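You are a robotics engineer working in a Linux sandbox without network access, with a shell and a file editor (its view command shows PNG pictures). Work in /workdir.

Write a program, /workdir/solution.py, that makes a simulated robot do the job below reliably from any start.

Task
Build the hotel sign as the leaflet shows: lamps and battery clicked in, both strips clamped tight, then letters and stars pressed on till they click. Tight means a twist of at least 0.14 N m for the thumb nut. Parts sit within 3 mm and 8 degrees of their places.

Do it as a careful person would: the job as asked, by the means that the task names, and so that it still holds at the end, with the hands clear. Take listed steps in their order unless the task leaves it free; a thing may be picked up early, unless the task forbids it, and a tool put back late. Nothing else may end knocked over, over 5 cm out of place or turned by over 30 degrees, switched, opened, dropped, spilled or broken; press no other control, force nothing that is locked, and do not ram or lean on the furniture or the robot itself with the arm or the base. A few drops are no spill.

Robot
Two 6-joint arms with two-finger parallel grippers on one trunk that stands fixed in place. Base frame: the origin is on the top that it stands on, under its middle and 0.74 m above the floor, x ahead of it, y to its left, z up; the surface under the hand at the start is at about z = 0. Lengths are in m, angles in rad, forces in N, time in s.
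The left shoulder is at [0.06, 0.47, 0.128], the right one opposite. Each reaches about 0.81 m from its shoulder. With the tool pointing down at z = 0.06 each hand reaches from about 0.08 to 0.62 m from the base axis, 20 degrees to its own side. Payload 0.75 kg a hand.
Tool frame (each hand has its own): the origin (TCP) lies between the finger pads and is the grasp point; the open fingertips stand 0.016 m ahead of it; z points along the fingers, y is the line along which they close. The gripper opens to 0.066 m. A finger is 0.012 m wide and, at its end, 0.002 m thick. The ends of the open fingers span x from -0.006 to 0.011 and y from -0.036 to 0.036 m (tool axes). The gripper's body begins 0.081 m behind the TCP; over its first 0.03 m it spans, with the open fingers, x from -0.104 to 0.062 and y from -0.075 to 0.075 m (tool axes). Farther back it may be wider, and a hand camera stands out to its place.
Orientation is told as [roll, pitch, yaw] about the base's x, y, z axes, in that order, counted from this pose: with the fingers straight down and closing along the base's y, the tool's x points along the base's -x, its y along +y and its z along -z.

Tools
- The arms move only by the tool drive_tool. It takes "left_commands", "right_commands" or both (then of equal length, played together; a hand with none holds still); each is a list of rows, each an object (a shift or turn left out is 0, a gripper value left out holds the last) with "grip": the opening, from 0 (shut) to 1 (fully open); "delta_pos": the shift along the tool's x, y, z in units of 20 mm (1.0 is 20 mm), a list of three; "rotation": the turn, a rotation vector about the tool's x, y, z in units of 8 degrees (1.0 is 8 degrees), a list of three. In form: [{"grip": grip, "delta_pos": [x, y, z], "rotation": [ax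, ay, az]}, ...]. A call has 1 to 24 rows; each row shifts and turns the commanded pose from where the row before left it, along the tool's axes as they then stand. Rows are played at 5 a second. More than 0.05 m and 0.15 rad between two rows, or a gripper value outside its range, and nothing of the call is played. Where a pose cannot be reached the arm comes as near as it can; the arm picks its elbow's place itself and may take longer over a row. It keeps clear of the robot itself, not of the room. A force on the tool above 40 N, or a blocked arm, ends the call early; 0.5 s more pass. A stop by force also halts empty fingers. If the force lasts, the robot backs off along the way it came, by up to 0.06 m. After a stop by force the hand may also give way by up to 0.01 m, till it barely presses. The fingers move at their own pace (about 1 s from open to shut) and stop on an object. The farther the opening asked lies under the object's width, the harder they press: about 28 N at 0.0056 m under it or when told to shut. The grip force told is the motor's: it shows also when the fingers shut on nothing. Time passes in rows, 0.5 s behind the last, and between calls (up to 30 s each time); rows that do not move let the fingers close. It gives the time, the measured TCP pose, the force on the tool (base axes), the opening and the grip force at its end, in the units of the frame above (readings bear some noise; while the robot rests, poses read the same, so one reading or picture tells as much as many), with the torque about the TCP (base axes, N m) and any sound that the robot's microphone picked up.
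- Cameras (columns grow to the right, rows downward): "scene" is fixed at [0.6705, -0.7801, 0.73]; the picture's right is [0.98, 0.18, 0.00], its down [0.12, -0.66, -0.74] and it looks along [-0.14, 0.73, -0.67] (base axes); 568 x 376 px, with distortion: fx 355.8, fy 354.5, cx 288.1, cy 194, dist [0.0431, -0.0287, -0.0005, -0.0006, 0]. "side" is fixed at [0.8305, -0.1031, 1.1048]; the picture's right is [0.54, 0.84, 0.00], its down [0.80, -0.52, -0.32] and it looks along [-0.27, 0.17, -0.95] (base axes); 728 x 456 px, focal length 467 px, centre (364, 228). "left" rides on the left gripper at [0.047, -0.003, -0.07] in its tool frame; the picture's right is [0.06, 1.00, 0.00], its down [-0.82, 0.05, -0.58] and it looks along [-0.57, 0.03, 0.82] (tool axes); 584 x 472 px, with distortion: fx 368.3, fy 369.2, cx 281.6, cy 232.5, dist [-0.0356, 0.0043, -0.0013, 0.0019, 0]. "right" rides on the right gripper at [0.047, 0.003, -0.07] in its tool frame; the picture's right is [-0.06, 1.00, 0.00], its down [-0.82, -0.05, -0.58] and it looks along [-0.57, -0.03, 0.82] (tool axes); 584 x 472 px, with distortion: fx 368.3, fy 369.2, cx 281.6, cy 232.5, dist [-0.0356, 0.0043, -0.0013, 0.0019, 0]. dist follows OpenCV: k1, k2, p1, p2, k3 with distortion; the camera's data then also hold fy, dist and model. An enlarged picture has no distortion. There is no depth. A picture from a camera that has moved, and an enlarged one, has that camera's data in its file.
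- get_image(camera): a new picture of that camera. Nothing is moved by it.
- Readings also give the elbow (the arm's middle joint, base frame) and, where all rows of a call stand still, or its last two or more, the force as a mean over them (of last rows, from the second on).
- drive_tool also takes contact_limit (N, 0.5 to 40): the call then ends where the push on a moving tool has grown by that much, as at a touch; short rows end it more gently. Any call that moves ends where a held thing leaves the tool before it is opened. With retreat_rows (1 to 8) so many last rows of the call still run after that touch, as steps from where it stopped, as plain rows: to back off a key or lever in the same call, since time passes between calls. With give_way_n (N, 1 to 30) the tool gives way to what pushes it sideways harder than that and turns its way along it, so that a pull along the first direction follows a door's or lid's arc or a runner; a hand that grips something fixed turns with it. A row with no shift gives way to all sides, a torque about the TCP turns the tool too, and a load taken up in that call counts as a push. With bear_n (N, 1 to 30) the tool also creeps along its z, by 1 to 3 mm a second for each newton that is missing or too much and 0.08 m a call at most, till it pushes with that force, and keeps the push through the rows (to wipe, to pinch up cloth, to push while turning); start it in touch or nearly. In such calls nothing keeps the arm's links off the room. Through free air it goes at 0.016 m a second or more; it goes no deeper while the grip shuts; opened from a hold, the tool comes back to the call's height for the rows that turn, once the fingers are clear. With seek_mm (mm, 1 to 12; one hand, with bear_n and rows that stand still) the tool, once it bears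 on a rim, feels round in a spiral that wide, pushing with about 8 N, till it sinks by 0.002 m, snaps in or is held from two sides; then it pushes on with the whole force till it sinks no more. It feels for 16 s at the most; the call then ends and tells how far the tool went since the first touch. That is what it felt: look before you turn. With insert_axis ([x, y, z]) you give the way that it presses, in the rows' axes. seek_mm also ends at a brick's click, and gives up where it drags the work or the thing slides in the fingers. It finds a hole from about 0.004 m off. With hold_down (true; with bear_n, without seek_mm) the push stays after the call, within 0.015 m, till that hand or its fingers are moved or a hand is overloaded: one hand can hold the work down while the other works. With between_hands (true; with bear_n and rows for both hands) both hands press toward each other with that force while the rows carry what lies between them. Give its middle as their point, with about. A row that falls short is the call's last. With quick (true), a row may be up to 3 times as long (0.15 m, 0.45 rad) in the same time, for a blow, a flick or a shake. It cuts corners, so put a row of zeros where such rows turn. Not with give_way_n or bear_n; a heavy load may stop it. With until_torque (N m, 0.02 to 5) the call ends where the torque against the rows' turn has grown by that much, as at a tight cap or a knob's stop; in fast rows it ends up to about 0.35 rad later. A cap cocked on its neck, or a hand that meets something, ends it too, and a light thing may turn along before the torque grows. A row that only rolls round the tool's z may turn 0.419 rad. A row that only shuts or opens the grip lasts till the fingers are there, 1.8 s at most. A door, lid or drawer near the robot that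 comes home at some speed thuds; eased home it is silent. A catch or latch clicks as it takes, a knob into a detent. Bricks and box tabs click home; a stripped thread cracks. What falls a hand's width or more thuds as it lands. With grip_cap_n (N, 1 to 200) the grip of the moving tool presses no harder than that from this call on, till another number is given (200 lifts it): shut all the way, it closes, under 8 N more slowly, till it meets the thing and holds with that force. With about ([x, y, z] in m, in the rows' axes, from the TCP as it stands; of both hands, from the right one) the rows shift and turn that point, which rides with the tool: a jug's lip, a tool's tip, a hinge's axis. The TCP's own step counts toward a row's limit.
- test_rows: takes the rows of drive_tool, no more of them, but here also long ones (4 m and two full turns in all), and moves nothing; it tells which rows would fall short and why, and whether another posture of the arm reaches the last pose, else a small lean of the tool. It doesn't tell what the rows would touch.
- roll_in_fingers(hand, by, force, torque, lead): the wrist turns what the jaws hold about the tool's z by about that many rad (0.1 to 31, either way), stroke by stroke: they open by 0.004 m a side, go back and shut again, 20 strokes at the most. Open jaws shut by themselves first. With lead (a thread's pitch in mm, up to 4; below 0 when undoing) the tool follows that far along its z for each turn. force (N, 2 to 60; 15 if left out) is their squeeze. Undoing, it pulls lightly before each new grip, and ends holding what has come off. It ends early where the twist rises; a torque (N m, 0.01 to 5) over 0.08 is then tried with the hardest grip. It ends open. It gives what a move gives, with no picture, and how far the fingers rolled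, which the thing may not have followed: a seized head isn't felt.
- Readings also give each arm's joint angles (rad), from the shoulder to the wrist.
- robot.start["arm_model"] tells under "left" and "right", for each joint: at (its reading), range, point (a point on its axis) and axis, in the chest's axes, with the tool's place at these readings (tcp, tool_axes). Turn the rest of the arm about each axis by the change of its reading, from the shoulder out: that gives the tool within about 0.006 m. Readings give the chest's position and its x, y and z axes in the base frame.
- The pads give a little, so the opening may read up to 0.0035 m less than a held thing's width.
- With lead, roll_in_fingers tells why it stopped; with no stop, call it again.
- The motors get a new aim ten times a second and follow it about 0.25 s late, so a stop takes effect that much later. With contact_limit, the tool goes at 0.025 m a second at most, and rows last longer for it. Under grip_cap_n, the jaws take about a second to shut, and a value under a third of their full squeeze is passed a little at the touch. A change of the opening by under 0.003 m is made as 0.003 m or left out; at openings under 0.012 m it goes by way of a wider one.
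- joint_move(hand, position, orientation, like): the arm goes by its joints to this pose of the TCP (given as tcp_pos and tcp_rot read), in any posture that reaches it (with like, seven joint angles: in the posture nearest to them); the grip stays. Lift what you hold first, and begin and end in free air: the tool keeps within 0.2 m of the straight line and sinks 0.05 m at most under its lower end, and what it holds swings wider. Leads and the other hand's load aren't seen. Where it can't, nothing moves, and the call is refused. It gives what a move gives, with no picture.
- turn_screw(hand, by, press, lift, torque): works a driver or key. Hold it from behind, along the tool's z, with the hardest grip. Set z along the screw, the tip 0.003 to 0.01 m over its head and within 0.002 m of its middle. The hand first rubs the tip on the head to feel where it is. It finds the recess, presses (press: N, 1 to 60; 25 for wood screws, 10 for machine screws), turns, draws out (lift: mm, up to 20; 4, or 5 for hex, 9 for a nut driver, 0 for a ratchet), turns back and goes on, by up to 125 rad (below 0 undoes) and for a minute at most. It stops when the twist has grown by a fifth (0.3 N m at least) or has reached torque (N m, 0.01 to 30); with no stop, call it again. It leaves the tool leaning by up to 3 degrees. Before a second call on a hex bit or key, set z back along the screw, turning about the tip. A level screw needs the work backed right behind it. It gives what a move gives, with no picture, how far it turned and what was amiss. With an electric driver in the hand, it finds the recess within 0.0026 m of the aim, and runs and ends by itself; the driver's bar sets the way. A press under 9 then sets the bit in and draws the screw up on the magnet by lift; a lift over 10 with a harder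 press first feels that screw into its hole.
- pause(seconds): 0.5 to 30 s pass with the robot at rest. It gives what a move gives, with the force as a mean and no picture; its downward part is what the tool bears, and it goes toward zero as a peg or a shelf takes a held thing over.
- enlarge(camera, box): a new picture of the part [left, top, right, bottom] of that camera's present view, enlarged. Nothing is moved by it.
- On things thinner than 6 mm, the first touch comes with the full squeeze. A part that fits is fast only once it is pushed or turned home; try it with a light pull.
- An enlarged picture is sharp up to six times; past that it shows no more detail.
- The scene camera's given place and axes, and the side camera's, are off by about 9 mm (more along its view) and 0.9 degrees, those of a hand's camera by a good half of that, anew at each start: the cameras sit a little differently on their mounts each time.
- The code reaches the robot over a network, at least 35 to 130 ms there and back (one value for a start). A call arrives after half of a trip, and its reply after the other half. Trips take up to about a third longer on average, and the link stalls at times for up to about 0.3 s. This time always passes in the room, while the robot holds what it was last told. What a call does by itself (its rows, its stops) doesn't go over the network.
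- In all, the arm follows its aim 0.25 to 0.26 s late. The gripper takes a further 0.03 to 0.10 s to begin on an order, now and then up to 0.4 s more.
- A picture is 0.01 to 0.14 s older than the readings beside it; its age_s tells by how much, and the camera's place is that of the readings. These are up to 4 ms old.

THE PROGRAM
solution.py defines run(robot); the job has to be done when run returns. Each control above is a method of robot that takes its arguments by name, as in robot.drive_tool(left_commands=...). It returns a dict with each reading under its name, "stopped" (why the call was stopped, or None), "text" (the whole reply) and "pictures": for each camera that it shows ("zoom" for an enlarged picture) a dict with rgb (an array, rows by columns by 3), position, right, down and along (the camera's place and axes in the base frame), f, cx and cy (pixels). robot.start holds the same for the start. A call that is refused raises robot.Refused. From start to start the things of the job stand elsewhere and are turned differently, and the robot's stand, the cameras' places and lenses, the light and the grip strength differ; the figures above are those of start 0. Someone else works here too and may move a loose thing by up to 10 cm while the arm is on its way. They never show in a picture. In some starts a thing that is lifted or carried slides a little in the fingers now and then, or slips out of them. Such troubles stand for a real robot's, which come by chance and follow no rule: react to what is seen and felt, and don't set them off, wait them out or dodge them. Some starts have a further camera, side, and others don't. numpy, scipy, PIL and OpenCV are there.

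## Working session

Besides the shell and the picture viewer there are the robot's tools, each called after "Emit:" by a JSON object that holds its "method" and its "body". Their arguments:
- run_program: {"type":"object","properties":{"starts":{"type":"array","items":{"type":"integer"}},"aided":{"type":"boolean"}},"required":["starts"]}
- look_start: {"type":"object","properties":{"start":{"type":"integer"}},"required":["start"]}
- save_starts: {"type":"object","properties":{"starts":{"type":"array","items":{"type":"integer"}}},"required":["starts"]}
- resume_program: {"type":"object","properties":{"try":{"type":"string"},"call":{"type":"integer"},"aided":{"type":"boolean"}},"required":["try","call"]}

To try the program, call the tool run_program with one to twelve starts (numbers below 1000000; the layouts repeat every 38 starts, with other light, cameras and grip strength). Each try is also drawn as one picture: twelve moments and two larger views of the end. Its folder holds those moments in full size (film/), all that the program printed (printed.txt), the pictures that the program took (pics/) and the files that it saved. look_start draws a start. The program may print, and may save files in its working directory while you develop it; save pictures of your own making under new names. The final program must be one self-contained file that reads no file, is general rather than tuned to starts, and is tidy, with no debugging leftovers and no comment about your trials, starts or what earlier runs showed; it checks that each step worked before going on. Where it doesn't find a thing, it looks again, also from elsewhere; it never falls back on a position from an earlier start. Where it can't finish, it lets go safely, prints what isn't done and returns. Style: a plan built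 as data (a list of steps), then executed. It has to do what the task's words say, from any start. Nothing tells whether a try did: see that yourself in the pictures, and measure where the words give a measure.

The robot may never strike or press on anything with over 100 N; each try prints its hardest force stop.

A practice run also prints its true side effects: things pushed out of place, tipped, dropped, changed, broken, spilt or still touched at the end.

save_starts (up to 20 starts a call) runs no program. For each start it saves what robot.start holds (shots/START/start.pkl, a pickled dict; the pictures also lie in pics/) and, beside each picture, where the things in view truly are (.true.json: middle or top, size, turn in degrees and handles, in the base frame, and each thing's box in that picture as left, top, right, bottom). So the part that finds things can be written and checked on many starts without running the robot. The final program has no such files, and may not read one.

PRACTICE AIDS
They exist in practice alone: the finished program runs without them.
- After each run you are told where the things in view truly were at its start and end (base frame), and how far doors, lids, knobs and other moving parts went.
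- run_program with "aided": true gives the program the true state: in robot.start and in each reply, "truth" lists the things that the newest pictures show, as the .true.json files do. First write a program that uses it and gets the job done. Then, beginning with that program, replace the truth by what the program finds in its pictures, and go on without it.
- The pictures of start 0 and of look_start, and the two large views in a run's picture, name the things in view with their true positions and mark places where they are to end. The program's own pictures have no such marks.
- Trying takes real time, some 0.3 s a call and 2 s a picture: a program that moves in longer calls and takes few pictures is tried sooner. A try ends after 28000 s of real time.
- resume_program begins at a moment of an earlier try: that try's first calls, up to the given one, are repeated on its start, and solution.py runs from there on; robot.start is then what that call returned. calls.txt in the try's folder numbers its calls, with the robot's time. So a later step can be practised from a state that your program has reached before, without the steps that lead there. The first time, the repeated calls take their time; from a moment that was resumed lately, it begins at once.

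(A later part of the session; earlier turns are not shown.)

```bash
cd /workdir && sed -n 1,330p src/i_build.py
```

```text
# ---------------------------------------------------------------- handling the parts

# How far above its seat a part first meets its pegs, how far it is lowered from there, and below
# which height it is surely on them (mm).
ENTRY = {"lamp": (6.4, 4, 3.7), "battery": (6.4, 4, 3.7), "letter strip": (13, 7, 8), "star strip": (13, 7, 8),
         "bar": (20, 7, 6), "nut": (10.3, 8, 7.2), "star": (6.7, 4, 4.3), **dict.fromkeys(OUTLINES, (7, 4, 4.3))}
THUMB = {"O": [(-12, 0), (12, 0)], "E": [(-12, 0)], "L": [(-10, -2), (-2, -13), (-12, 5), (3, -15)]}
FEELING = np.vstack([np.zeros((3, 2)), ring(0, 0, 1.2, 6)[[0, 3, 1, 4, 2, 5]], np.zeros(2)]) * MM
SCRUB = stack(np.linspace(-0.02, 0.02, 48), 0.024 * np.sin(np.arange(1, 49) * TURN / 6)).reshape(4, 12, 2)
PAD = frame(p=UP * 3.5 * MM - TIP)
STILL = spread((0.5, 0.3, 0.5), (0.5, 1, 0.5))
SLID = spread((3, 1.2, 3), (2, 7, 2.5))
NEAR = spread((1.5, 1.5, 1.5), (0.5, 0.5, 0.6))
SPINDLE = TIP - (0.5 * MM, 0, 0)
SNUG, TIGHT = 0.17, 0.27


class Builder(Planner):
    """The skills. Each checks its result and raises Trouble if that isn't as it should be."""

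    def __init__(self, robot):
        super().__init__(robot)
        self.scene, self.trying, self.deeper = np.zeros(3), [], Counter()

    # seeing from near by

    def see_thing(self, hand, thing):
        before = thing.pose
        if not self.world.verify([hand.look()], thing):
            raise Trouble(f"the {thing.kind} isn't where it was")
        return offset(before, thing.pose)

    def see_stance(self, thing):
        """From above, a thing on its side looks alike whichever side that is; so look at its face."""
        hand, face, world = self.nearer(thing.middle), thing.pose[:3, 2], self.world
        x, y, _ = face * np.sign(face @ (thing.middle - hand.shoulder))
        for view in self.peek(hand, thing.middle, 0.17, 45 * DEG, math.atan2(y, x)):
            fit = view.track(SHAPES[thing.kind], thing.pose, spread(3, 2))
            ways = rz(math.atan2(face[0], -face[1]) + np.array([[0], [math.pi]])) @ stances_of(thing.kind)
            for R in ways.reshape(-1, 3, 3) if abs(face[2]) < 0.5 and thing.kind in SOCKETS else ():
                other = view.track(SHAPES[thing.kind], world.stood(thing, R), spread(5, 3))
                fit = other if other.support > fit.support + 0.05 else fit
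            thing.pose = world.facing(view, thing.kind, fit)

    def check_load(self, hand):
        if hand.width < hand.held - 3 * MM:
            raise Trouble(f"the {hand.load.kind} has slipped")

    def see_load(self, hand, doubt=STILL):
        """Find how the part lies in the fingers; gives the picture with that part blanked out."""
        self.check_load(hand)
        view, load = hand.look(), hand.load
        fit = view.track(load.shape, hand.pose @ hand.hold, carry(doubt, PAD @ hand.hold))
        if fit.support < max(0.55, hand.support - 0.1):
            slid = view.track(load.shape, hand.pose @ hand.hold, carry(doubt + 2 * SLID, PAD @ hand.hold), 5)
            fit = slid if slid.support > fit.support + 0.08 else fit
        if fit.support < 0.4:
            raise Trouble(f"the {load.kind} can't be made out in the fingers")
        hand.hold, hand.support, load.pose = inv(hand.pose) @ fit.pose, fit.support, fit.pose
        view.hide(load.hull(view))
        return view

    def see_seat(self, hand, view, kind, seat, anew=False):
        """The frame of a seat, from the case and, for what goes on a strip, from that strip."""
        case = self.see_case(hand, view, NEAR * (4 if anew else 1), anew=anew)
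        if case is None:
            raise Trouble("the case can't be made out")
        base = "star strip" if kind == "star" else "letter strip" if kind in OUTLINES else None
        if base:
            for other, place in self.world.built:
                if place[2, 3] > (RIM + 2) * MM:
                    view.hide(Thing(other, case @ place).hull(view))
            place = dict(self.world.built)[base]
            fit = view.fit(SHAPES[base], case @ place, spread((0.7, 0.7, 0.3), (0.1, 0.1, 0.2)), (4, 3, 2))
            case = fit.pose @ flat(0, -np.sign(place[1, 3]) * ROW * MM, -RIM * MM)
        return case @ seat

    def sight(self, hand, seat, anew=False):
        target = self.see_seat(hand, self.see_load(hand), hand.load.kind, seat, anew)
        hand.load.pose = hand.pose @ hand.hold
        return target

    # taking and putting down

    def come_down(self, hand, T, opening):
        hand.glide(T, grip=opening, step=0.015)
        for _ in range(3):
            miss = apply(T, TIP) - hand.tip
            if hand.q[2] < STRETCHED:
                miss[2] = min(miss[2], 0)
            if hand.reply["stopped"] or norm(miss[:2]) < 1.3 * MM and abs(miss[2]) < 2 * MM:
                break
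            hand.inch(hand.tip, miss)
        if hand.reply["stopped"] or hand.tip[2] > apply(T, TIP)[2] + 5 * MM:
            raise Trouble("the fingers met something on their way down")

    def pick(self, thing, seat):
        """Take a thing in the way that suits its seat best, and give the hand that has it."""
        self.scene, sure = thing.middle, False
        for k in range(6):
            if tilt_of(thing.pose) > TOPPLED and not sure:
                sure = True
                self.see_stance(thing)
            hand, T, opening = self.route(thing, seat)
            if not hand:
                if k:
                    raise OutOfReach(f"no way is seen to bring the {thing.kind} to its place")
                if not self.confirm(thing):
                    raise Trouble(f"the {thing.kind} isn't where it seemed to be")
                continue
            grip, self.trying = inv(thing.pose) @ T, [T]
            self.travel(hand, hovering(T, thing.middle))
            hand.spread()
            change = self.see_thing(hand, thing)
            if norm(change[:3]) < 8 * MM and norm(change[3:]) < (6 + 3 * k) * DEG:
                hand.glide(above(thing.pose @ grip, 0.028))
                T, before = thing.pose @ grip, thing.middle
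                change = self.see_thing(hand, thing)
                if norm(change[:2]) < 3.5 * MM and norm(change[3:]) < 30 * DEG:
                    break
        else:
            raise Trouble(f"the {thing.kind} doesn't lie as it seemed to")
        T = thing.pose @ grip if norm(change[3:]) < 5 * DEG else shifted(T, thing.middle - before)
        if opening < hand.width - 0.01:
            hand.grip(opening)
        self.come_down(hand, above(T, -self.deeper[thing.kind]), opening)
        hand.load, hand.hold, hand.support, thing.origin = thing, inv(hand.pose) @ thing.pose, 0.0, thing.pose
        hand.grip(0)
        hand.held = max(hand.width, 8 * MM, min(g[4] for g in GRIPS[thing.kind]) * MM / 2)
        self.check_load(hand)
        self.rise(hand, 0.11 if thing.kind in STRIPS else CLEAR)
        askew = not np.isfinite(firmness(thing.kind, grip[None])[0])
        self.see_load(hand, SLID + askew * spread(1, (8, 4, 15)))
        shallow = (apply(thing.origin @ inv(hand.hold), TIP) - apply(T, TIP))[2]
        self.deeper[thing.kind] = np.clip(self.deeper[thing.kind] + 0.7 * (shallow - 0.7 * MM), 0, 3.5 * MM)
        self.trying = []
        return hand

    def let_go(self, hand):
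        """Open the fingers as far as there is room for, and draw the hand back."""
        thing, hand.load = hand.load, None
        openings = np.minimum(hand.width + np.array([16, 12, 8, 5]) * MM, OPEN)
        over, _ = self.world.relief(thing).gaps(hand, np.tile(above(hand.pose, 2 * MM), (4, 1, 1)), openings)
        hand.grip(openings[np.argmax(np.r_[over[1][:3] >= 0, True])])
        if thing:
            thing.pose = hand.pose @ hand.hold
        self.rise(hand)

    def put(self, hand, pose):
        thing, T = hand.load, pose @ inv(hand.hold)
        self.travel(hand, above(T, CLEAR))
        self.check_load(hand)
        self.scene = pose[:3, 3]
        if self.on_case(pose[:3, 3]):
            view, place = hand.look(), inv(self.case.pose) @ T
            view.hide(Thing(thing.kind, hand.pose @ hand.hold).hull(view))
            case = self.see_case(hand, view, NEAR * 4)
            T = T if case is None else case @ place
        hand.glide(above(T, 0.03), above(T, 0.012))
        miss = apply(above(T, 0.012), TIP) - hand.tip
        if norm(miss[:2]) > 1.5 * MM:
            hand.inch(hand.tip, miss)
        hand.glide(above(T, -MM), step=0.004)
        self.let_go(hand)
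        self.world.drop(thing)

    def fetch(self, kind, seat):
        """Get a part of this kind into a hand that can set it in; gives that hand and the seat as
        turned to suit it. On the way the part may be put down and taken anew."""
        if not self.world.of(kind):
            self.hunt(kind, self.home(kind), 41, True)
        if not self.world.of(kind):
            raise Trouble(f"no {kind} is to be found")
        thing = min(self.world.of(kind), key=lambda t: (
            not self.on_case(t.middle), t.misses, min(ease.grip(t.middle) for ease in self.ease.values())))
        thing.misses += 1
        for _ in range(7 if tilt_of(thing.pose) > TOPPLED else 4):
            hand = self.pick(thing, self.case.pose @ seat)
            _, _, pose, turn = self.onward(hand, thing, inv(hand.hold)[None], np.array([hand.width]), np.zeros(1),
                                           self.case.pose @ seat, 1.0)
            if turn is not None:
                return hand, seat @ turn
            if pose is None:
                raise Trouble(f"the {kind} lies badly in the fingers")
            self.failed.append(thing.origin @ inv(hand.hold))
            self.put(hand, pose)
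        raise OutOfReach(f"the {kind} doesn't get into a hand that reaches its place")

    # setting in

    def heights(self, thing, target):
        """How far the lowest and the highest corner of a part's underside are over its seat."""
        x, y = every(*np.array([thing.shape.low, thing.shape.high]).T * 0.7)
        z = apply(inv(target) @ thing.pose, stack(x, y, 0.0))[:, 2]
        return z.min(), z.max()

    def clearance(self, thing, target):
        return self.heights(thing, target)[0] - ENTRY[thing.kind][0] * MM

    def aim(self, hand, seat, target, aside):
        """Bring the part to where it comes down square on its pegs as the shoulder sinks; gives the
        seat's frame as seen then."""
        thing = hand.load
        for _ in range(6):
            middle, free = thing.pose[:3, 3], self.clearance(thing, target)
            arc, wanted = hand.levers(middle)[:3, 1], free if 1.5 * MM < free < 9 * MM else 5 * MM
            miss = np.r_[(apply(target, np.r_[aside, 0]) - middle + wanted * arc / arc[2])[:2], wanted - free]
            turn = -yaw_of(inv(target) @ thing.pose) * (thing.kind != "nut")
            if norm(miss) + abs(turn) * norm(thing.shape.high) * 0.7 < 0.65 * MM:
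                break
            hand.inch(middle, miss, turn)
            target = self.sight(hand, seat)
        return target

    def enter(self, hand, seat):
        """Thread the held part onto its pegs, pressing if it is one that clicks."""
        thing, bias, hand.heard = hand.load, np.zeros(2), ""
        top, depth, down = np.array(ENTRY[thing.kind]) * MM
        self.travel(hand, above(self.case.pose @ seat @ inv(hand.hold), CLEAR))
        self.scene = apply(self.case.pose, seat[:3, 3])
        target = self.sight(hand, seat, anew=True)
        for attempt, feeling in enumerate(FEELING):
            askew = tilt_of(inv(target) @ thing.pose) > 3 * DEG or np.ptp(self.heights(thing, target)) > 4 * MM
            for height in (top + 0.02, top + 0.007) if askew or not attempt else ():
                T = above(target @ inv(hand.hold), height)
                if not np.isfinite(hand.strain(T)):
                    raise Trouble(f"the place of the {thing.kind} is no longer within reach")
                hand.glide(T, step=0.015)
                target = self.sight(hand, seat)
            if not np.isfinite(firmness(thing.kind, inv(hand.hold)[None], 3)[0]):
                raise Trouble(f"the {thing.kind} has slid in the fingers")
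            aside = bias + feeling
            target = self.aim(hand, seat, target, aside)
            hand.sink(thing.pose[:3, 3], self.heights(thing, target)[1] - top + depth)
            target = self.sight(hand, seat)
            stands = self.heights(thing, target)[1]
            if stands > top - 2 * MM and (thing.kind == "nut" or thing.kind == "bar" and attempt):
                self.scrub(hand, target)
                target = self.sight(hand, seat)
                if thing.kind == "nut" and self.heights(thing, target)[1] < stands - 3 * MM:
                    return
            if thing.kind not in LAID:
                square = norm((inv(target) @ thing.pose)[:2, 3] - aside) < 1.6 * MM
                most = min(26 + 3 * attempt, 37) if thing.kind in ("lamp", "battery") else 26
                self.press_held(hand, target, most if square else 13)
                if "snap" in hand.heard:
                    return
            elif self.heights(thing, target)[1] < top - 2 * MM:
                height = max(down - 6 * MM, sticking_out(inv(hand.hold)[None])[0] - MM)
                hand.glide(above(target @ inv(hand.hold), height), step=0.005)
            target = self.sight(hand, seat)
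            if thing.kind in STRIPS and down <= self.heights(thing, target)[1] < top - 0.5 * MM:
                self.press(hand, TIP, (13,))
                target = self.sight(hand, seat)
            if self.heights(thing, target)[1] < down:
                return
            bias = self.misjudged(hand, target) * (thing.kind not in STRIPS)
            hand.sink(thing.pose[:3, 3], self.clearance(thing, target) - 5 * MM)
            target = self.sight(hand, seat)
        raise Trouble(f"the {thing.kind} doesn't go on")

    def scrub(self, hand, target):
        """Rub a part that stands on top of its peg to and fro over it, lane by lane, till it drops on."""
        middle = hand.load.pose[:3, 3]
        wrist = hand.q[3:5] + np.linalg.solve(hand.levers(middle)[:2, 3:5], (target[:3, 3] - middle)[:2])
        for lanes in SCRUB:
            if hand.rub(wrist + lanes)["stopped"] or (hand.pose @ hand.hold)[2, 3] < middle[2] - 2 * MM:
                break
        hand.sink(middle, 4 * MM)

    def misjudged(self, hand, target):
        """A part that stands level on top of its pegs is at a known height. If it is seen at another, its
        distance from the camera is misjudged, and so it is seen this far beside its true place."""
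        seen = inv(target) @ hand.load.pose
        ray = seen[:3, 3] - (inv(target) @ hand.pose @ hand.mount)[:3, 3]
        error = np.clip(seen[2, 3] - ENTRY[hand.load.kind][0] * MM, -1.5 * MM, 3 * MM)
        return error * ray[:2] / ray[2] * (tilt_of(seen) < 4 * DEG)

    def press(self, hand, point, forces, stuck=lambda force: False):
        """Push a point of the tool down, harder and harder till the click, and keep the tool from tipping."""
        upright, extra, firmer = hand.pose[:3, :3], np.zeros(3), np.zeros(3)
        for force in forces:
            if "snap" in hand.heard or hand.reply["stopped"] or stuck(force):
                break
            tipped = rlog(upright @ hand.pose[:3, :3].T)
            firmer += 0.5 * tipped
            hand.bear(apply(hand.pose, point), UP * force + extra, tipped + firmer)
            extra += 0.6 * (UP * force - hand.force)
        hand.bear(apply(hand.pose, point), UP * 4, rlog(upright @ hand.pose[:3, :3].T) * ("snap" not in hand.heard))

    def press_held(self, hand, target, most):
        """Press the held part down, with more than this force only if it has begun to go onto its pegs."""
        def stuck(force):
            hand.load.pose = hand.pose @ hand.hold
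            return force > most and self.heights(hand.load, target)[1] > ENTRY[hand.load.kind][2] * MM

        self.press(hand, TIP, (13, 20, 26, 32, 37), stuck)

    def thumb(self, hand, thing, seat, spot, most):
        """Press on the top of a part that is on its pegs, with the lower edge of the shut fingertips."""
        target = self.see_laid(hand, thing, seat, 5.5 * MM)
        R, spot = (target @ inv(hand.hold))[:3, :3], np.r_[np.array(spot) * MM, thing.shape.top]
        edge = TIP + (np.clip(-R[2, 0] / (6 * DEG), -1, 1) * 5 * MM, 0, 0)
        hand.glide(frame(R, apply(thing.pose, spot) + UP * 0.02 - R @ edge), grip=32 * MM)
        self.see_laid(hand, thing, seat, 5.5 * MM)
        hand.grip(0)
        hand.glide(frame(R, apply(thing.pose, spot) + UP * 5 * MM - R @ edge), step=0.008)
        for _ in range(4):
            point = apply(hand.pose, edge)
            miss = apply(thing.pose, spot) + UP * 2 * MM - point
            if norm(miss * (1, 1, 0.5)) < 1.2 * MM:
                break
            hand.inch(point, miss)
        self.press(hand, edge, (13, 22, 30, most))
        self.rise(hand)

    def keep(self, thing, seat):
        self.world.things.remove(thing)
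        self.expected[thing.kind] -= 1
        self.world.build(self.world.built + [(thing.kind, seat)])

    # the steps

    def see_laid(self, hand, thing, seat, most):
        """Check that a part that was let go lies at most this high over its seat; gives the seat's frame."""
        if hand.width < 30 * MM or thing.kind in LAID:
            hand.spread()
        view, loose = hand.look(), spread((1, 1, 3), (1, 1, 0.5))
```

```bash
cd /workdir && sed -n 640,746p runs/037_start49/log.txt | cut -c1-190
```

```text
  sight 0.90 rel [ 0.4 -0.5  9.5 -0.6 -1.2  0.1] K [ 4.1 -0.  12.3] case 0.76 [419.6  38.8   0.1 -92.8   0.3] v264
  sight 0.91 rel [ 0.4 -0.5  9.5 -0.6 -1.2  0.1] K [ 4.1 -0.  12.3] case 0.76 [419.7  38.9   0.2 -92.8   0.3] v265
     r bear #631 t 628.4 tip [384.2  42.1  29. ] dq [0 0 0 2 0 7] lag [  0   7   8 -15   3  -7] F [ 1.2  1.2 11.4] Mz -0.05 w 49.0 32.3  
     r bear #632 t 630.0 tip [384.1  41.9  28.4] dq [ 0  0  2  0 -2 -2] lag [  0 -17  -3  -2   2  -4] F [2.9 2.9 5.7] Mz 0.06 w 49.0 32.3  
  sight 0.91 rel [ 0.5 -0.4  9.4 -0.9 -1.1 -0.3] K [ 4.1 -0.  12.3] case 0.76 [419.6  39.1   0.1 -92.8   0.3] v266
     r sink #634 t 631.7 tip [384.9  42.7  35.6] dq [  0 -13   3   1  -3 -12] lag [  0 -57  -6  -3   5   8] F [ 4.3  7.1 -3.8] Mz -0.07 w 49.0 32.8  
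  sight 0.91 rel [-0.2  0.4 15.8  0.  -0.7  0.1] K [ 4.1 -0.  12.3] case 0.78 [419.3  39.2   0.4 -92.6   0.2] v267
!!! TROUBLE in enter the letter strip doesn't go on v268
     r grip #636 t 633.0 tip [384.9  42.7  36. ] dq [ 0 -1  0  0  0  0] lag [  0 -56  -6  -3   5   8] F [ 4.9  6.3 -4.8] Mz -0.09 w 49.0 33.1  
     r glide #637 t 634.0 tip [384.4  35.9  70.7] dq [ -7 -60 -16 -28  75  35] lag [  0 -51 -12  -4  13  11] F [ 5.   6.7 -3.6] Mz -0.06 w 49.0 32.6  
  onward 1.9 ([534, -306, 22, -180, 0], 'REST', 'lean', 32, 'elbow 1.70') tip [-1.6  0.  -2.8] firm [0.]
     r jump #638 t 635.3 tip [379.7  29.6 236.5] dq [   1 -279    0   -7    3    7] lag [ -1 -48  -4   7  -3  -7] F [ 4.2  5.  -2.2] Mz -0.06 w 49.0 33.0  
     r jump #641 t 645.5 tip [ 501.6 -309.7  234.4] dq [ -434  -457   627  -794  -255 -4733] lag [ -2 -36   2  -5  -7  -1] F [7.2 4.5 1.4] Mz -0.03 w 49.0 33.5  
     r jump #642 t 646.6 tip [ 512.2 -305.7  107.5] dq [ -2 265   3  -3  -3  -6] lag [ 0 -1 -1 -2 -4  5] F [-1.   0.5  1.9] Mz -0.09 w 49.0 32.4  
     r glide #643 t 648.0 tip [ 534.6 -307.2   30.2] dq [ -28  197   -3 -100 -162  102] lag [ 0 -3 -2  0 -1  2] F [0.8 0.8 2.4] Mz -0.13 w 49.0 32.9  
     r glide #644 t 649.1 tip [ 534.4 -306.6   18.7] dq [  2  23  12 -43 -32  48] lag [ 2 -1 -3  4 -1 -4] F [1.4 0.3 5.1] Mz -0.09 w 49.0 32.7  
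     r grip #645 t 650.2 tip [ 534.4 -307.    17.6] dq [ 0  2  2 -9 -3 11] lag [  2  -3  -5  13   2 -15] F [1.6 0.6 3.6] Mz -0.12 w 65.2 0.1  
     r glide #646 t 651.5 tip [ 519.6 -306.8   80.2] dq [  16 -157   -4  120  139 -127] lag [  2 -39  -1   1   5  -1] F [ 8.3  4.  -2.7] Mz 0.11 w 65.2 0.1  
     r jump #647 t 654.0 tip [ 369.4 -450.2  215.4] dq [-374 -344 -171  425 1004 2158] lag [ -1 -29 -15   2   7   8] F [ 0.5  0.3 -4.7] Mz 0.04 w 65.2 0.1  
     l jump #648 t 655.8 tip [395.7  96.6 143. ] dq [-772  752 -806   33  126  219] lag [ -2  -5 -18   4   6   3] F [-9.8 10.9 -5. ] Mz -0.02 w 65.5 0.1  
   case 0.79 [416.2  37.7   0.  -93.3   0. ] err [ 1.6  0.1 -0.5 -5.2  1.6  1.3] v269
     l jump #650 t 658.1 tip [371.1 449.5 220. ] dq [ 786 -756  810  -32 -122 -212] lag [  3 -27   1  -3  -2  -6] F [ 7.7 -0.9  3.9] Mz 0.0 w 65.5 0.0  
     r jump #651 t 659.4 tip [ 461.6 -343.   156.3] dq [ 248  433 -349  -14  -18   34] lag [  3   0 -16  -2  -2   3] F [-9.3 -3.8 -2.5] Mz 0.04 w 65.2 0.0  
  shots v270
  route letter strip [ 533 -307   17 -180    0] ('right', 'lean', 15, 'open', 65, 'tip', [-1, 0, -2], 'elbow 1.44')
     r jump #653 t 662.6 tip [ 523.5 -307.2  101.1] dq [   68    10   203  -102  -549 -2491] lag [  0  -5   0   3  -3 -12] F [2.2 0.6 3.8] Mz -0.09 w 65.2 0.0  
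  thing 0.99 [ 529.1 -304.1   19.7 -179.3    0.9] change [ 3.8 -2.9  2.7  0.3 -0.8  0.5] v271
     r glide #655 t 663.8 tip [ 530.6 -304.2   46. ] dq [  0 110  17  -8 -91  -9] lag [-3 -3  5  4 -6 -5] F [0.5 0.4 2.1] Mz -0.03 w 65.2 0.1  
  thing 0.97 [ 530.7 -303.7   21.3 -179.2    0.9] change [-1.5 -0.3  1.7 -0.1 -0.   0.1] v272
     r glide #657 t 665.0 tip [ 531.1 -304.    18.1] dq [ -4  44  30   5 -73   2] lag [-1 -4  0  1 -2  3] F [1.5 0.8 2.5] Mz 0.01 w 65.2 0.0  
     r grip #658 t 666.5 tip [ 531.3 -303.8   17.7] dq [ 0  1  0  0 -2  4] lag [-1 -5  0  1  0 -1] F [0.6 1.  5.3] Mz -0.1 w 49.0 33.3  
     r glide #659 t 668.1 tip [ 515.7 -304.7  109.4] dq [  11 -162  -73   17  234  -25] lag [  4 -45 -15   1   8   4] F [ 1.3 -0.2 -6.2] Mz -0.02 w 49.0 32.3  
  load 0.94 K [ 4.7 -0.  12.9] v273
  onward 0.4 ([381, 40, 22, -93, 0], 'SEAT', 'lean', 15, 'elbow 0.77') tip [-0.  -0.  -2.7] firm [0.]
     r jump #663 t 678.0 tip [381.8  26.3 100.4] dq [ 551  419 -662  245  251 5275] lag [  2  -8 -15   3   3   5] F [ -9.5 -13.4  -4.3] Mz -0.01 w 49.0 33.2  
  sight 0.94 rel [13.7 -1.7 77.5  1.1  1.  -0. ] K [ 4.6 -0.  12.9] case 0.87 [416.9  38.1   0.2 -93.3   1. ] v274
     r glide #665 t 679.9 tip [381.3  38.5  48. ] dq [  9  98 -19   3 -49   0] lag [  1  -4 -24   5   5   4] F [-7.4 -9.9 -0.8] Mz 0.04 w 49.0 32.9  
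  sight 0.93 rel [ 3.  -2.  29.  -0.2 -0.1  0.1] K [ 4.6 -0.  12.9] case 0.75 [418.8  40.2  -0.2 -93.5   0.7] v275
     r glide #667 t 681.2 tip [383.8  41.7  35.8] dq [  0  28 -12  -3  -9   0] lag [  3 -12  -4  -2 -12   4] F [-6.4 -9.7 -0.7] Mz -0.02 w 49.0 32.6  
  sight 0.94 rel [ 1.1 -0.9 17.9 -0.8 -1.3 -0.2] K [ 4.6 -0.  12.9] case 0.70 [419.8  40.6  -0.7 -93.3   0.3] v276
     r inch #669 t 682.8 tip [385.5  41.8  35.9] dq [ 0  1  0 -6 -7  0] lag [  0 -28  -4   4  -8  -6] F [-0.4 -0.3 -0.4] Mz 0.04 w 49.0 33.0  
  sight 0.94 rel [ 0.9  1.2 16.4  0.2 -0.1  0.2] K [ 4.7 -0.  12.9] case 0.73 [419.6  40.8  -0.  -93.7   0.7] v277
     r inch #671 t 684.2 tip [385.8  43.7  36.4] dq [ 0 -1  1  4 -5  5] lag [  0 -26  -5   8  -2  -1] F [-0.8 -2.3 -1.7] Mz -0.01 w 49.0 33.0  
  sight 0.93 rel [-0.4  0.6 16.9 -0.5 -0.7 -0.5] K [ 4.6 -0.  12.9] case 0.71 [420.1  41.1  -0.1 -93.4   0.3] v278
     r inch #673 t 685.7 tip [384.4  43.4  33.9] dq [  0   0   7   5  -5 -11] lag [  0 -27 -12   0   4  -2] F [-0.5 -1.4 -1.6] Mz -0.05 w 49.0 33.2  
  sight 0.94 rel [-0.7 -0.7 16.3 -0.7 -1.2 -0.1] K [ 4.6 -0.  12.9] case 0.71 [420.2  40.9  -1.  -93.2   0.8] v279
     r inch #675 t 687.3 tip [385.6  43.6  40. ] dq [  0   0 -19  -5  17  -1] lag [  0 -27 -11  -2   0  -1] F [-1.2 -1.6 -1.2] Mz 0.01 w 49.0 33.2  
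  sight 0.93 rel [-0.   1.1 19.6  0.1  0.1  0.5] K [ 4.6 -0.  12.9] case 0.72 [419.5  41.4   0.2 -93.6   0.5] v280
     r inch #677 t 688.8 tip [386.3  44.6  40.3] dq [ 0  0 -3  0  0  7] lag [  0 -27  -8   7   0   3] F [-6.7 -8.9 -3. ] Mz 0.01 w 49.0 32.9  
  sight 0.94 rel [-0.6  1.6 20.5  0.1  0.2  0.1] K [ 4.6 -0.  12.9] case 0.73 [419.7  41.8   0.1 -93.7   0.5] v281
     r inch #679 t 690.2 tip [385.4  44.1  39.8] dq [0 0 0 2 6 7] lag [  0 -27  -8   7  -1  -2] F [-5.9 -7.3 -3.2] Mz 0.01 w 49.0 32.8  
  sight 0.93 rel [-0.2  0.6 20.7 -0.2  0.  -0.2] K [ 4.6 -0.  12.9] case 0.71 [419.7  41.7  -0.1 -93.7   0.4] v282
     r sink #681 t 692.0 tip [384.8  43.2  25.4] dq [-2 29 -9  5  5 -4] lag [  2 -12   1   2  -6   2] F [ -9.4 -13.4   0.3] Mz 0.0 w 49.0 33.0  
  sight 0.94 rel [ 0.2 -1.1  7.4 -1.4 -2.  -0.2] K [ 4.6 -0.  12.9] case 0.70 [420.9  41.4  -0.5 -93.5   0.3] v283
  sight 0.94 rel [ 0.2 -1.2  7.4 -1.4 -1.9 -0.2] K [ 4.6 -0.  12.9] case 0.69 [420.8  41.3  -0.3 -93.5   0.3] v284
     r bear #684 t 694.5 tip [384.6  43.1  25.8] dq [ 0 -1  4  0 -4 -2] lag [ 0  8  3 -6  6  2] F [ 1.6  3.2 12.8] Mz -0.12 w 49.0 33.0  
     r bear #685 t 696.1 tip [384.7  43.1  26.1] dq [ 0 -4  7  0 -7  0] lag [  0 -11 -10   0   9   2] F [ 6.8 10.2  8. ] Mz 0.0 w 49.0 32.7  
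  sight 0.94 rel [ 0.1 -1.2  7.4 -1.3 -1.8 -0.2] K [ 4.6 -0.  12.9] case 0.70 [420.9  41.1  -0.4 -93.5   0.4] v285
     r sink #687 t 698.0 tip [383.5  43.5  37.4] dq [  2 -24  10   0   0  -1] lag [ -2 -46 -20   0   9   3] F [ 5.4  9.4 -3.1] Mz -0.03 w 49.0 33.7  
  sight 0.94 rel [ 0.8 -0.9 17.2 -0.7 -0.4  0.1] K [ 4.6 -0.  12.9] case 0.70 [419.5  41.7   0.2 -93.7   0.4] v286
     r inch #689 t 699.4 tip [385.5  45.3  37.3] dq [  0   0   0  -2 -12   0] lag [  0 -27 -20  -3   6   3] F [ 4.   5.1 -1. ] Mz 0.02 w 49.0 33.1  
  sight 0.93 rel [-1.7  1.5 19.3 -0.3 -0.5 -0.2] K [ 4.6 -0.  12.9] case 0.71 [419.1  41.7  -0.5 -93.4   0.3] v287
     r inch #691 t 700.9 tip [384.1  44.8  39.9] dq [ 0  0 -7  4 14 -6] lag [  0 -27 -13   0   0   2] F [-6.7 -9.  -3.4] Mz -0.04 w 49.0 33.0  
  sight 0.94 rel [-0.9 -0.1 20.1 -0.3 -0.1  0.3] K [ 4.6 -0.  12.9] case 0.74 [419.1  41.6   0.2 -93.6   0.3] v288
     r inch #693 t 702.4 tip [384.9  44.6  40.1] dq [ 0  0 -2 -4  2  7] lag [  0 -27 -11  -2  -3   4] F [-7.  -8.5 -2.9] Mz 0.03 w 49.0 33.2  
  sight 0.94 rel [-0.7  0.7 20.5 -0.2 -0.1  0. ] K [ 4.7 -0.  12.9] case 0.73 [419.1  41.7   0.1 -93.6   0.4] v289
     r sink #695 t 704.2 tip [384.8  43.2  27.3] dq [  0  15  12  -3 -14  -1] lag [  0   2 -23   1  11   5] F [-3.4 -5.5  1.5] Mz -0.01 w 49.0 32.8  
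  sight 0.94 rel [ 0.3 -0.5  7.9 -0.8 -1.4 -0.3] K [ 4.6 -0.  12.9] case 0.70 [420.1  41.4  -0.1 -93.4   0.3] v290
     r glide #697 t 705.8 tip [384.   43.6  25.5] dq [  0 -24  55   7 -56 -14] lag [ -3 -43   7   1 -14  -6] F [ 9.  13.   2.7] Mz 0.05 w 49.0 33.3  
  sight 0.94 rel [-0.1 -0.6  7.4 -0.1 -0.   0. ] K [ 4.6 -0.  12.9] case 0.71 [419.8  41.4  -0.4 -93.4   0.3] v291
     r grip #699 t 707.4 tip [385.8  43.6  27.3] dq [-2 -2  1  0 -5 -2] lag [ -1 -41   6   1  -9  -4] F [ 7.8 11.7  0.4] Mz 0.04 w 65.2 0.0  
     r glide #700 t 708.3 tip [383.7  37.5  69.5] dq [ -3 -50 -50  -6 108  12] lag [ -3 -44 -29  -1  13   5] F [-0.1  0.6 -4.2] Mz -0.05 w 65.2 0.0  
  laid rel [-0.1  0.1  0.8 -0.   0.1  0.1] case 0.79 [418.8  41.7   0.5 -93.5   0.4] v292
  KEPT letter strip [ -0.1 -34.9  22.    0.1   0. ] v293
STEP 9 lay on the star strip call 701 t 708.3 cpu 155 MB 243
  route star strip [ 534 -371   16 -180    0] ('right', 'lean', 28, 'open', 65, 'tip', [-2, 0, -1], 'elbow 1.74')
     r jump #704 t 719.2 tip [ 513.5 -370.    86. ] dq [ -670  -641  1056  -371  -656 -5264] lag [ -4 -36  -2   1  -4  -7] F [ 8.1  3.3 -1.2] Mz -0.13 w 65.2 0.0  
  thing 0.95 [ 524.1 -373.7   16.7  179.1    0.2] change [ 9.7  2.3  0.4 -0.3 -0.4 -1.2] v294
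  route star strip [ 524 -374   17  179    0] ('right', 'lean', 28, 'open', 65, 'tip', [-2, 0, -1], 'elbow 1.78')
     r jump #706 t 720.4 tip [ 506.2 -373.    87.3] dq [  0 -24  28  -7  -2  25] lag [  0 -37   0   0   4   0] F [ 9.2  1.4 -1.3] Mz -0.03 w 65.2 0.0  
  thing 0.94 [ 524.3 -373.8   16.9  179.1    0.1] change [-0.1  0.1  0.1  0.1  0.  -0. ] v295
     r glide #708 t 721.6 tip [ 522.7 -374.    45.1] dq [ -14  117    0  -40 -120   40] lag [ -3   4 -22  -1  -3  -2] F [-6.8 -1.2  1.7] Mz -0.07 w 65.2 0.1  
  thing 0.93 [ 524.  -374.8   17.6  178.9    0.3] change [ 0.2  1.   0.7  0.1 -0.3 -0.2] v296
     r glide #710 t 722.7 tip [ 525.8 -375.2   16.7] dq [ -4  66  15 -48 -75  47] lag [-1 -2  0 -2  0  5] F [2.  0.9 3.6] Mz -0.09 w 65.2 0.1  
     r grip #711 t 724.4 tip [ 524.7 -376.3   14.4] dq [  0   3   4 -10  -2  16] lag [ -1  -5  -4   8   2 -11] F [0.9 0.6 3.8] Mz -0.12 w 49.0 33.3  
     r glide #712 t 726.0 tip [ 494.5 -375.4  111.6] dq [  25 -258  -14  101  263 -102] lag [  2 -41 -10   2   6  -3] F [ 2.5 -0.6 -4.4] Mz 0.03 w 49.0 32.8  
  load 0.81 K [ 6.1 -0.1 12.4] v297
  onward 0.9 ([454, 40, 22, -93, 0], 'SEAT', 'lean', 28, 'elbow 0.72') tip [ 0.4  0.1 -3.7] firm [0.]
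     r jump #714 t 727.2 tip [ 491.2 -376.2  176. ] dq [   1 -147    0    0    6    2] lag [ -1 -36  -4   0  -6  -2] F [ 5.2  2.  -1.4] Mz 0.01 w 49.0 33.2  
     r jump #717 t 737.2 tip [450.1  14.8 197.4] dq [  498   676 -1037   567   441  5004] lag [ -1  -8 -16   8   5   3] F [-3.1 -4.1 -0.5] Mz 0.08 w 49.0 32.7  
     r jump #718 t 738.2 tip [452.1  17.   99.1] dq [ -2 161  -5   7   7   2] lag [  1  -9 -11   1  -2   1] F [-5.7 -6.2 -1.4] Mz 0.04 w 49.0 32.7  
  sight 0.83 rel [23.  -0.7 78.   0.9 -0.2  0.2] K [ 6.  -0.1 12.6] case 0.94 [418.8  41.6   0.  -93.4   0.3] v298
     r glide #720 t 740.2 tip [452.9  36.2  44.9] dq [ 23 118 -49   6 -59   7] lag [  0  -6 -22   9   4   2] F [ -9.5 -11.5  -1.4] Mz 0.12 w 49.0 32.0  
  sight 0.78 rel [ 3.  -1.6 25.2  0.5 -0.7 -0.1] K [ 6.  -0.1 12.7] case 0.89 [419.3  41.5  -0.1 -93.3   0.7] v299
     r glide #722 t 741.5 tip [453.4  38.1  32.4] dq [ -2  26 -12  14  -4  -7] lag [ -3 -12 -11   7  -6  -8] F [-11.1 -10.3  -0.8] Mz 0.04 w 49.0 32.5  
  sight 0.78 rel [ 1.1 -1.6 14.3 -0.6 -0.6 -0. ] K [ 6.  -0.1 12.6] case 0.84 [420.   41.6  -0.2 -93.3   0.3] v300
     r inch #724 t 743.1 tip [455.6  40.2  38. ] dq [  0   0 -16  -2   4   1] lag [  0 -25 -12  -2   4   2] F [-9.  -9.1 -2.1] Mz -0.08 w 49.0 32.8  
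  sight 0.78 rel [-0.8  0.3 19.4  0.  -0.1 -0. ] K [ 6.  -0.1 12.6] case 0.86 [420.2  41.7   0.  -93.2   0.4] v301
     r sink #726 t 744.8 tip [455.   38.9  26.2] dq [ 0 18  0 -2 -2  0] lag [  0  -5 -12   0   6   2] F [ 0.2 -0.3  1.6] Mz 0.0 w 49.0 32.1  
  sight 0.77 rel [ 0.1 -0.4  8.9 -0.5 -0.7  0. ] K [ 6.  -0.1 12.6] case 0.81 [420.5  41.6  -0.5 -93.3   0.3] v302
     r glide #728 t 746.2 tip [456.   39.4  23.8] dq [ -2 -11  37  14 -42 -22] lag [ -1 -40   0  -2  -1   2] F [10.  10.6  1.9] Mz 0.01 w 49.0 32.8  
  sight 0.79 rel [-0.2  0.4  5.9  0.1  0.3  0.1] K [ 6.  -0.1 12.6] case 0.79 [420.6  41.6  -0.2 -93.3   0.2] v303
     r grip #730 t 747.8 tip [455.9  39.6  23.9] dq [ 0 -1  3  2 -3 -4] lag [ -1 -39  -3  -4   2   6] F [8.4 8.8 0.3] Mz 0.05 w 65.2 0.0  
     r glide #731 t 748.8 tip [455.1  28.2  66.1] dq [-14 -68 -16 -11  94  21] lag [  0 -50  -9  -7  11   6] F [12.5 12.1 -0.9] Mz -0.05 w 65.2 0.0  
  laid rel [ 0.   0.4 -0.8  2.  -0.  -0. ] case 0.93 [420.6  42.   -0.3 -93.1   0.3] v304
  KEPT star strip [ 0.  35.4 22.  -0.   0. ] v305
STEP 10 lay on a clamp bar call 732 t 748.8 cpu 160 MB 243
```

```bash
cd /workdir && export PYTHONPATH=$PYTHONPATH:.:tmp && python3 tmp/m.py 037_start49 97 98 100 104 112 176 && sed -n 1,171p src/d_models.py
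```

```text
# ---------------------------------------------------------------- the kit (mm; z = 0 is a thing's underside)

FLOOR, RIM, STRIP, BAR, RAIL = 6.2, 22, 5, 8, 16
ROW, END = 35, 131
LAMP_PLACES = ((-76, -ROW), (0, -ROW), (76, -ROW), (-30, ROW))
BATTERY_PLACE = (62, ROW)
LETTER_X = dict(zip("HOTEL", (-92, -46, 0, 46, 92)))
STAR_X = (-60, 0, 60)
BORNE = {"letter strip": list(LETTER_X.items()), "star strip": [("star", x) for x in STAR_X]}
OUTLINES = {
    "H": [(-17, -20), (-7, -20), (-7, -4.5), (7, -4.5), (7, -20), (17, -20),
          (17, 20), (7, 20), (7, 4.5), (-7, 4.5), (-7, 20), (-17, 20)],
    "O": box(-17, 17, -20, 20, 6),
    "T": [(-5, -20), (5, -20), (5, 10), (17, 10), (17, 20), (-17, 20), (-17, 10), (-5, 10)],
    "E": [(-17, -20), (17, -20), (17, -11), (-7, -11), (-7, -4.5), (12, -4.5),
          (12, 4.5), (-7, 4.5), (-7, 11), (17, 11), (17, 20), (-17, 20)],
    "L": [(-17, -20), (17, -20), (17, -10), (-7, -10), (-7, 20), (-17, 20)],
}
SOCKETS = {
    **dict.fromkeys(("lamp", "H", "O"), ((-12, 0), (12, 0))), "battery": ((-19, 0), (19, 0)), "star": ((0, 0),),
    "T": ((0, 15), (0, -13)), "E": ((-12, 12), (-12, -12)), "L": ((-12, 12), (9, -15)),
}
O_HOLE = box(-7, 7, -11, 11)[::-1]
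LETTERING = (
    [(-25.7, -5), (-18, -5), (-18, -3), (-23.1, -3), (-23.1, 5), (-25.7, 5)],
    [(-17.2, -5), (-9, -5), (-9, -3), (-14.7, -3), (-14.7, -0.8), (-9.5, -0.8), (-9.5, 1), (-14.7, 1),
     (-14.7, 3), (-9.1, 3), (-9.1, 5), (-17.2, 5)],
    [(-8, -5), (-3, -5), (-0.3, -3.7), (1, -1.2), (1, 1.2), (-0.3, 3.7), (-3, 5), (-8, 5)],
    [(-5.5, 3), (-3.2, 2.9), (-1.7, 1.2), (-1.7, -1.2), (-3.2, -2.9), (-5.5, -3)],
    [(9, -5.2), (11.5, -4.3), (12.6, -1.8), (11.6, 0.9), (8, 1.8), (12, 2.8), (9.3, 5.1), (6.4, 3.8),
     (5.2, 0), (6.3, -4)],
    [(20, -5), (22.7, -5), (26.1, 5), (23.6, 5), (21.4, -2.6), (19.1, 5), (16.6, 5)],
)


def socketed(s, kind):
    """Add to a shape the holes in the underside of a part."""
    for x, y in SOCKETS[kind]:
        for a, b, out in s.sides(ring(x, y, 4.3, 5) if kind == "star" else ring(x, y, 2.4)):
            s.edge((*a, 0), (*b, 0), -UP, out, DARK, printed=True, step=0.8)
    return s


def case_shape():
    s = Shape(3).prism(box(-142, 142, -61, 61), 6, RIM, DARK, crease=0.2, foot=0.5, weight=0.4)
    for side in (-1, 1):
        channel = box(-121, 121, ROW * side - 22, ROW * side + 22)
        s.prism(channel[::-1], FLOOR, RIM, DARK, crease=0.3, foot=0).mark(channel, FLOOR, LIGHT)
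        for y in (ROW * side - 6, ROW * side + 6):
            s.mark(box(-118, 118, y - 1.5, y + 1.5), FLOOR, ORANGE)
    for (x, y), half in [(p, 12) for p in LAMP_PLACES] + [(BATTERY_PLACE, 19)]:
        for k in (-half, half):
            s.prism(ring(x + k, y, 2.5, 10), FLOOR, FLOOR + 6, DARK, crease=0, step=1)
    for outline in LETTERING:
        s.mark(outline, RIM, LIGHT, step=1)
    for x in (-END, END):
        s.prism(ring(x, 0, 2.9, 10), RIM, 46.5, LIGHT, step=1.5)
        for y in (-ROW, ROW):
            s.prism(ring(x, y, 2.5, 10), RIM, 35, ANY, weight=0.5, step=1.5)
    return s


def letter_shape(letter):
    """The glossy sides mirror what a letter stands on, so its top edges count most."""
    s = Shape(1.2, bevel=0.24 * (letter != "O"))
    for outline in [OUTLINES[letter]] + [O_HOLE] * (letter == "O"):
        s.prism(outline, 0, 14, RED, crease=1, foot=0.45)
    return socketed(s, letter)


def lamp_shape(colour):
    s = Shape(1.2).prism(box(-21, 21, -9, 9, 3), 0, 12.7, colour)
    for x in (-13, 0, 13):
        s.prism(ring(x, 0, 3.8, 16), 12.7, 13.3, YELLOW, crease=0)
    return socketed(s, "lamp")


def battery_shape():
    s = Shape(1.2).prism(box(-28, 28, -14, 14, 3), 0, 15, (-0.55, 0, 0.85))
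    for row in s.rows:
        row[12:15] *= abs(row[0]) > 8.2 * MM
    for k in (-1, 1):
        s.edge((8.2 * k, -14, 15), (8.2 * k, 14, 15), UP, (-k, 0, 0), BLUE, printed=True)
    return socketed(s, "battery")


def bar_shape(colour, hole):
    s = Shape(1.5).prism(box(-10, 10, -58, 58), 0, BAR, colour)
    for y in (-ROW, 0, ROW):
        s.mark(ring(0, y, 3.5, 16), BAR, hole)
    return s


def printed(s, kind, x, z):
    """Add to a shape the print that shows where a letter or a star goes."""
    if kind == "star":
        return s.mark(ring(x, 0, 19.8, 10, 9.8), z, (0.8, 0.5, -0.3), step=1.2)
    for outline in (O_HOLE, box(-17, 17, -20, 20)) if kind == "O" else (OUTLINES[kind],):
        s.mark(np.array(outline) + (x, 0), z, PINK, step=1.5)
    return s


def strip_shape(kind, colour, hole):
    s = Shape(2).prism(box(-141, 141, -25, 25), 0, STRIP, colour)
    for x in (-END, END):
        s.mark(ring(x, 0, 3.4, 16), STRIP, hole)
    for part, x in BORNE[kind]:
        printed(s, part, x, STRIP)
    return s


def board_shape(rails=()):
    s = Shape(5).prism(box(-150, 150, -125, 125), 0, 6, (0.8, 0.1, -0.9), crease=0, foot=0.3)
    for x, y in rails:
        s.solid(box(x - 5, x + 5, -120, y), RAIL)
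    return s


def leaflet_shape():
    """The card in its own plane: its rim and its two large pictures of the sign."""
    s, middle, scale = Shape(3).solid(box(0, 1, 0, 1), 0), np.array([101.4, 46.4]), 0.568
    s.mark(box(-210, 210, 0, 297), 0, LIGHT, step=6).mark(box(33, 168.7, 40.4, 78.8), 0, DARK)
    s.mark([(-161, 62), (-47, 41.7), (-35.5, 62.5), (-153, 82.2)], 0, DARK)
    s.edge((-174.4, 38.4, 0), (-44.5, 13.4, 0), UP, (-0.19, -0.98, 0), DARK, printed=True)
    for letter, x in LETTER_X.items():
        s.mark(middle + scale * (np.array(OUTLINES[letter]) + (x, -ROW)), 0, (0, -0.7, -0.7), weight=0.3)
    for x in STAR_X:
        s.mark(middle + scale * ring(x, ROW, 20, 10, 10), 0, ORANGE, weight=0.3)
    return s


def finger_shape(opening):
    """The edges of the two fingers in the tool's frame; the opening is in mm."""
    s = Shape(1).solid(box(0, 1, 0, 1), -1000)
    for k in (-1, 1):
        front, back, heel, ridge = ((x, k * (opening / 2 + y), z) for x, y, z in FINGER)
        s.edge(front, back, -UP, (0, -k, 0), DARK, printed=True, step=0.7)
        s.edge(back, heel, -UP, (0, -k, 0), DARK, printed=True)
        s.edge(front, ridge, -UP, (1, 0, 0), DARK, printed=True)
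    return s.done()


STRIPS = tuple(BORNE)
RAILED = STRIPS + ("bar",)
ON_TRAY = RAILED + ("battery", "nut")
TRAY = board_shape(((-110, 120), (-25, 120), (100, 20))).done()
FINGER = ((9.2, 0, 15.5), (-1.1, 0, 15.5), (-15, 3.65, -25), (15.1, 14.1, -15))
TIP = np.array([4.0, 0, 15.5]) * MM
SHAPES = {
    "case": case_shape().done(),
    "leaflet": leaflet_shape().done(),
    "board": board_shape().done(),
    "lamp": lamp_shape(WHITE).done(),
    "battery": battery_shape().done(),
    "letter strip": strip_shape("letter strip", WHITE, DARK).done(),
    "star strip": strip_shape("star strip", BLUE, ANY).done(),
    "bar": bar_shape(WHITE, DARK).done(),
    "nut": Shape(1).prism(ring(0, 0, 10.9, 24), 0, 14, DARK).mark(ring(0, 0, 3.5, 16), 14, ANY).done(),
    "star": socketed(Shape(1.2, bevel=0.14).prism(ring(0, 0, 19, 10, 9.5), 0, 12, ANY, crease=1), "star").done(),
    **{letter: letter_shape(letter).done() for letter in OUTLINES},
}
PRINTS = {kind: printed(Shape(1).solid(box(0, 1, 0, 1), 0), kind, 0, 0).done() for kind in (*OUTLINES, "star")}

# How each of the small parts is turned upside down with its outline staying the same, or nearly.
FLIPS = {kind: frame(DOWN, UP * SHAPES[kind].top) for kind in (*SOCKETS, "nut")}
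FLIPS["E"] = flat(0, 0, 0, math.pi) @ FLIPS["E"]
FLIPS["L"] = flat(3 * MM, -3 * MM, 0, -math.pi / 2) @ FLIPS["L"]

# Bars and lamps are bright while they lie, but may look dark under the gripper.
HANDLED = {**SHAPES, "bar": bar_shape(ANY, ANY).done(), "lamp": lamp_shape(ANY).done()}
```

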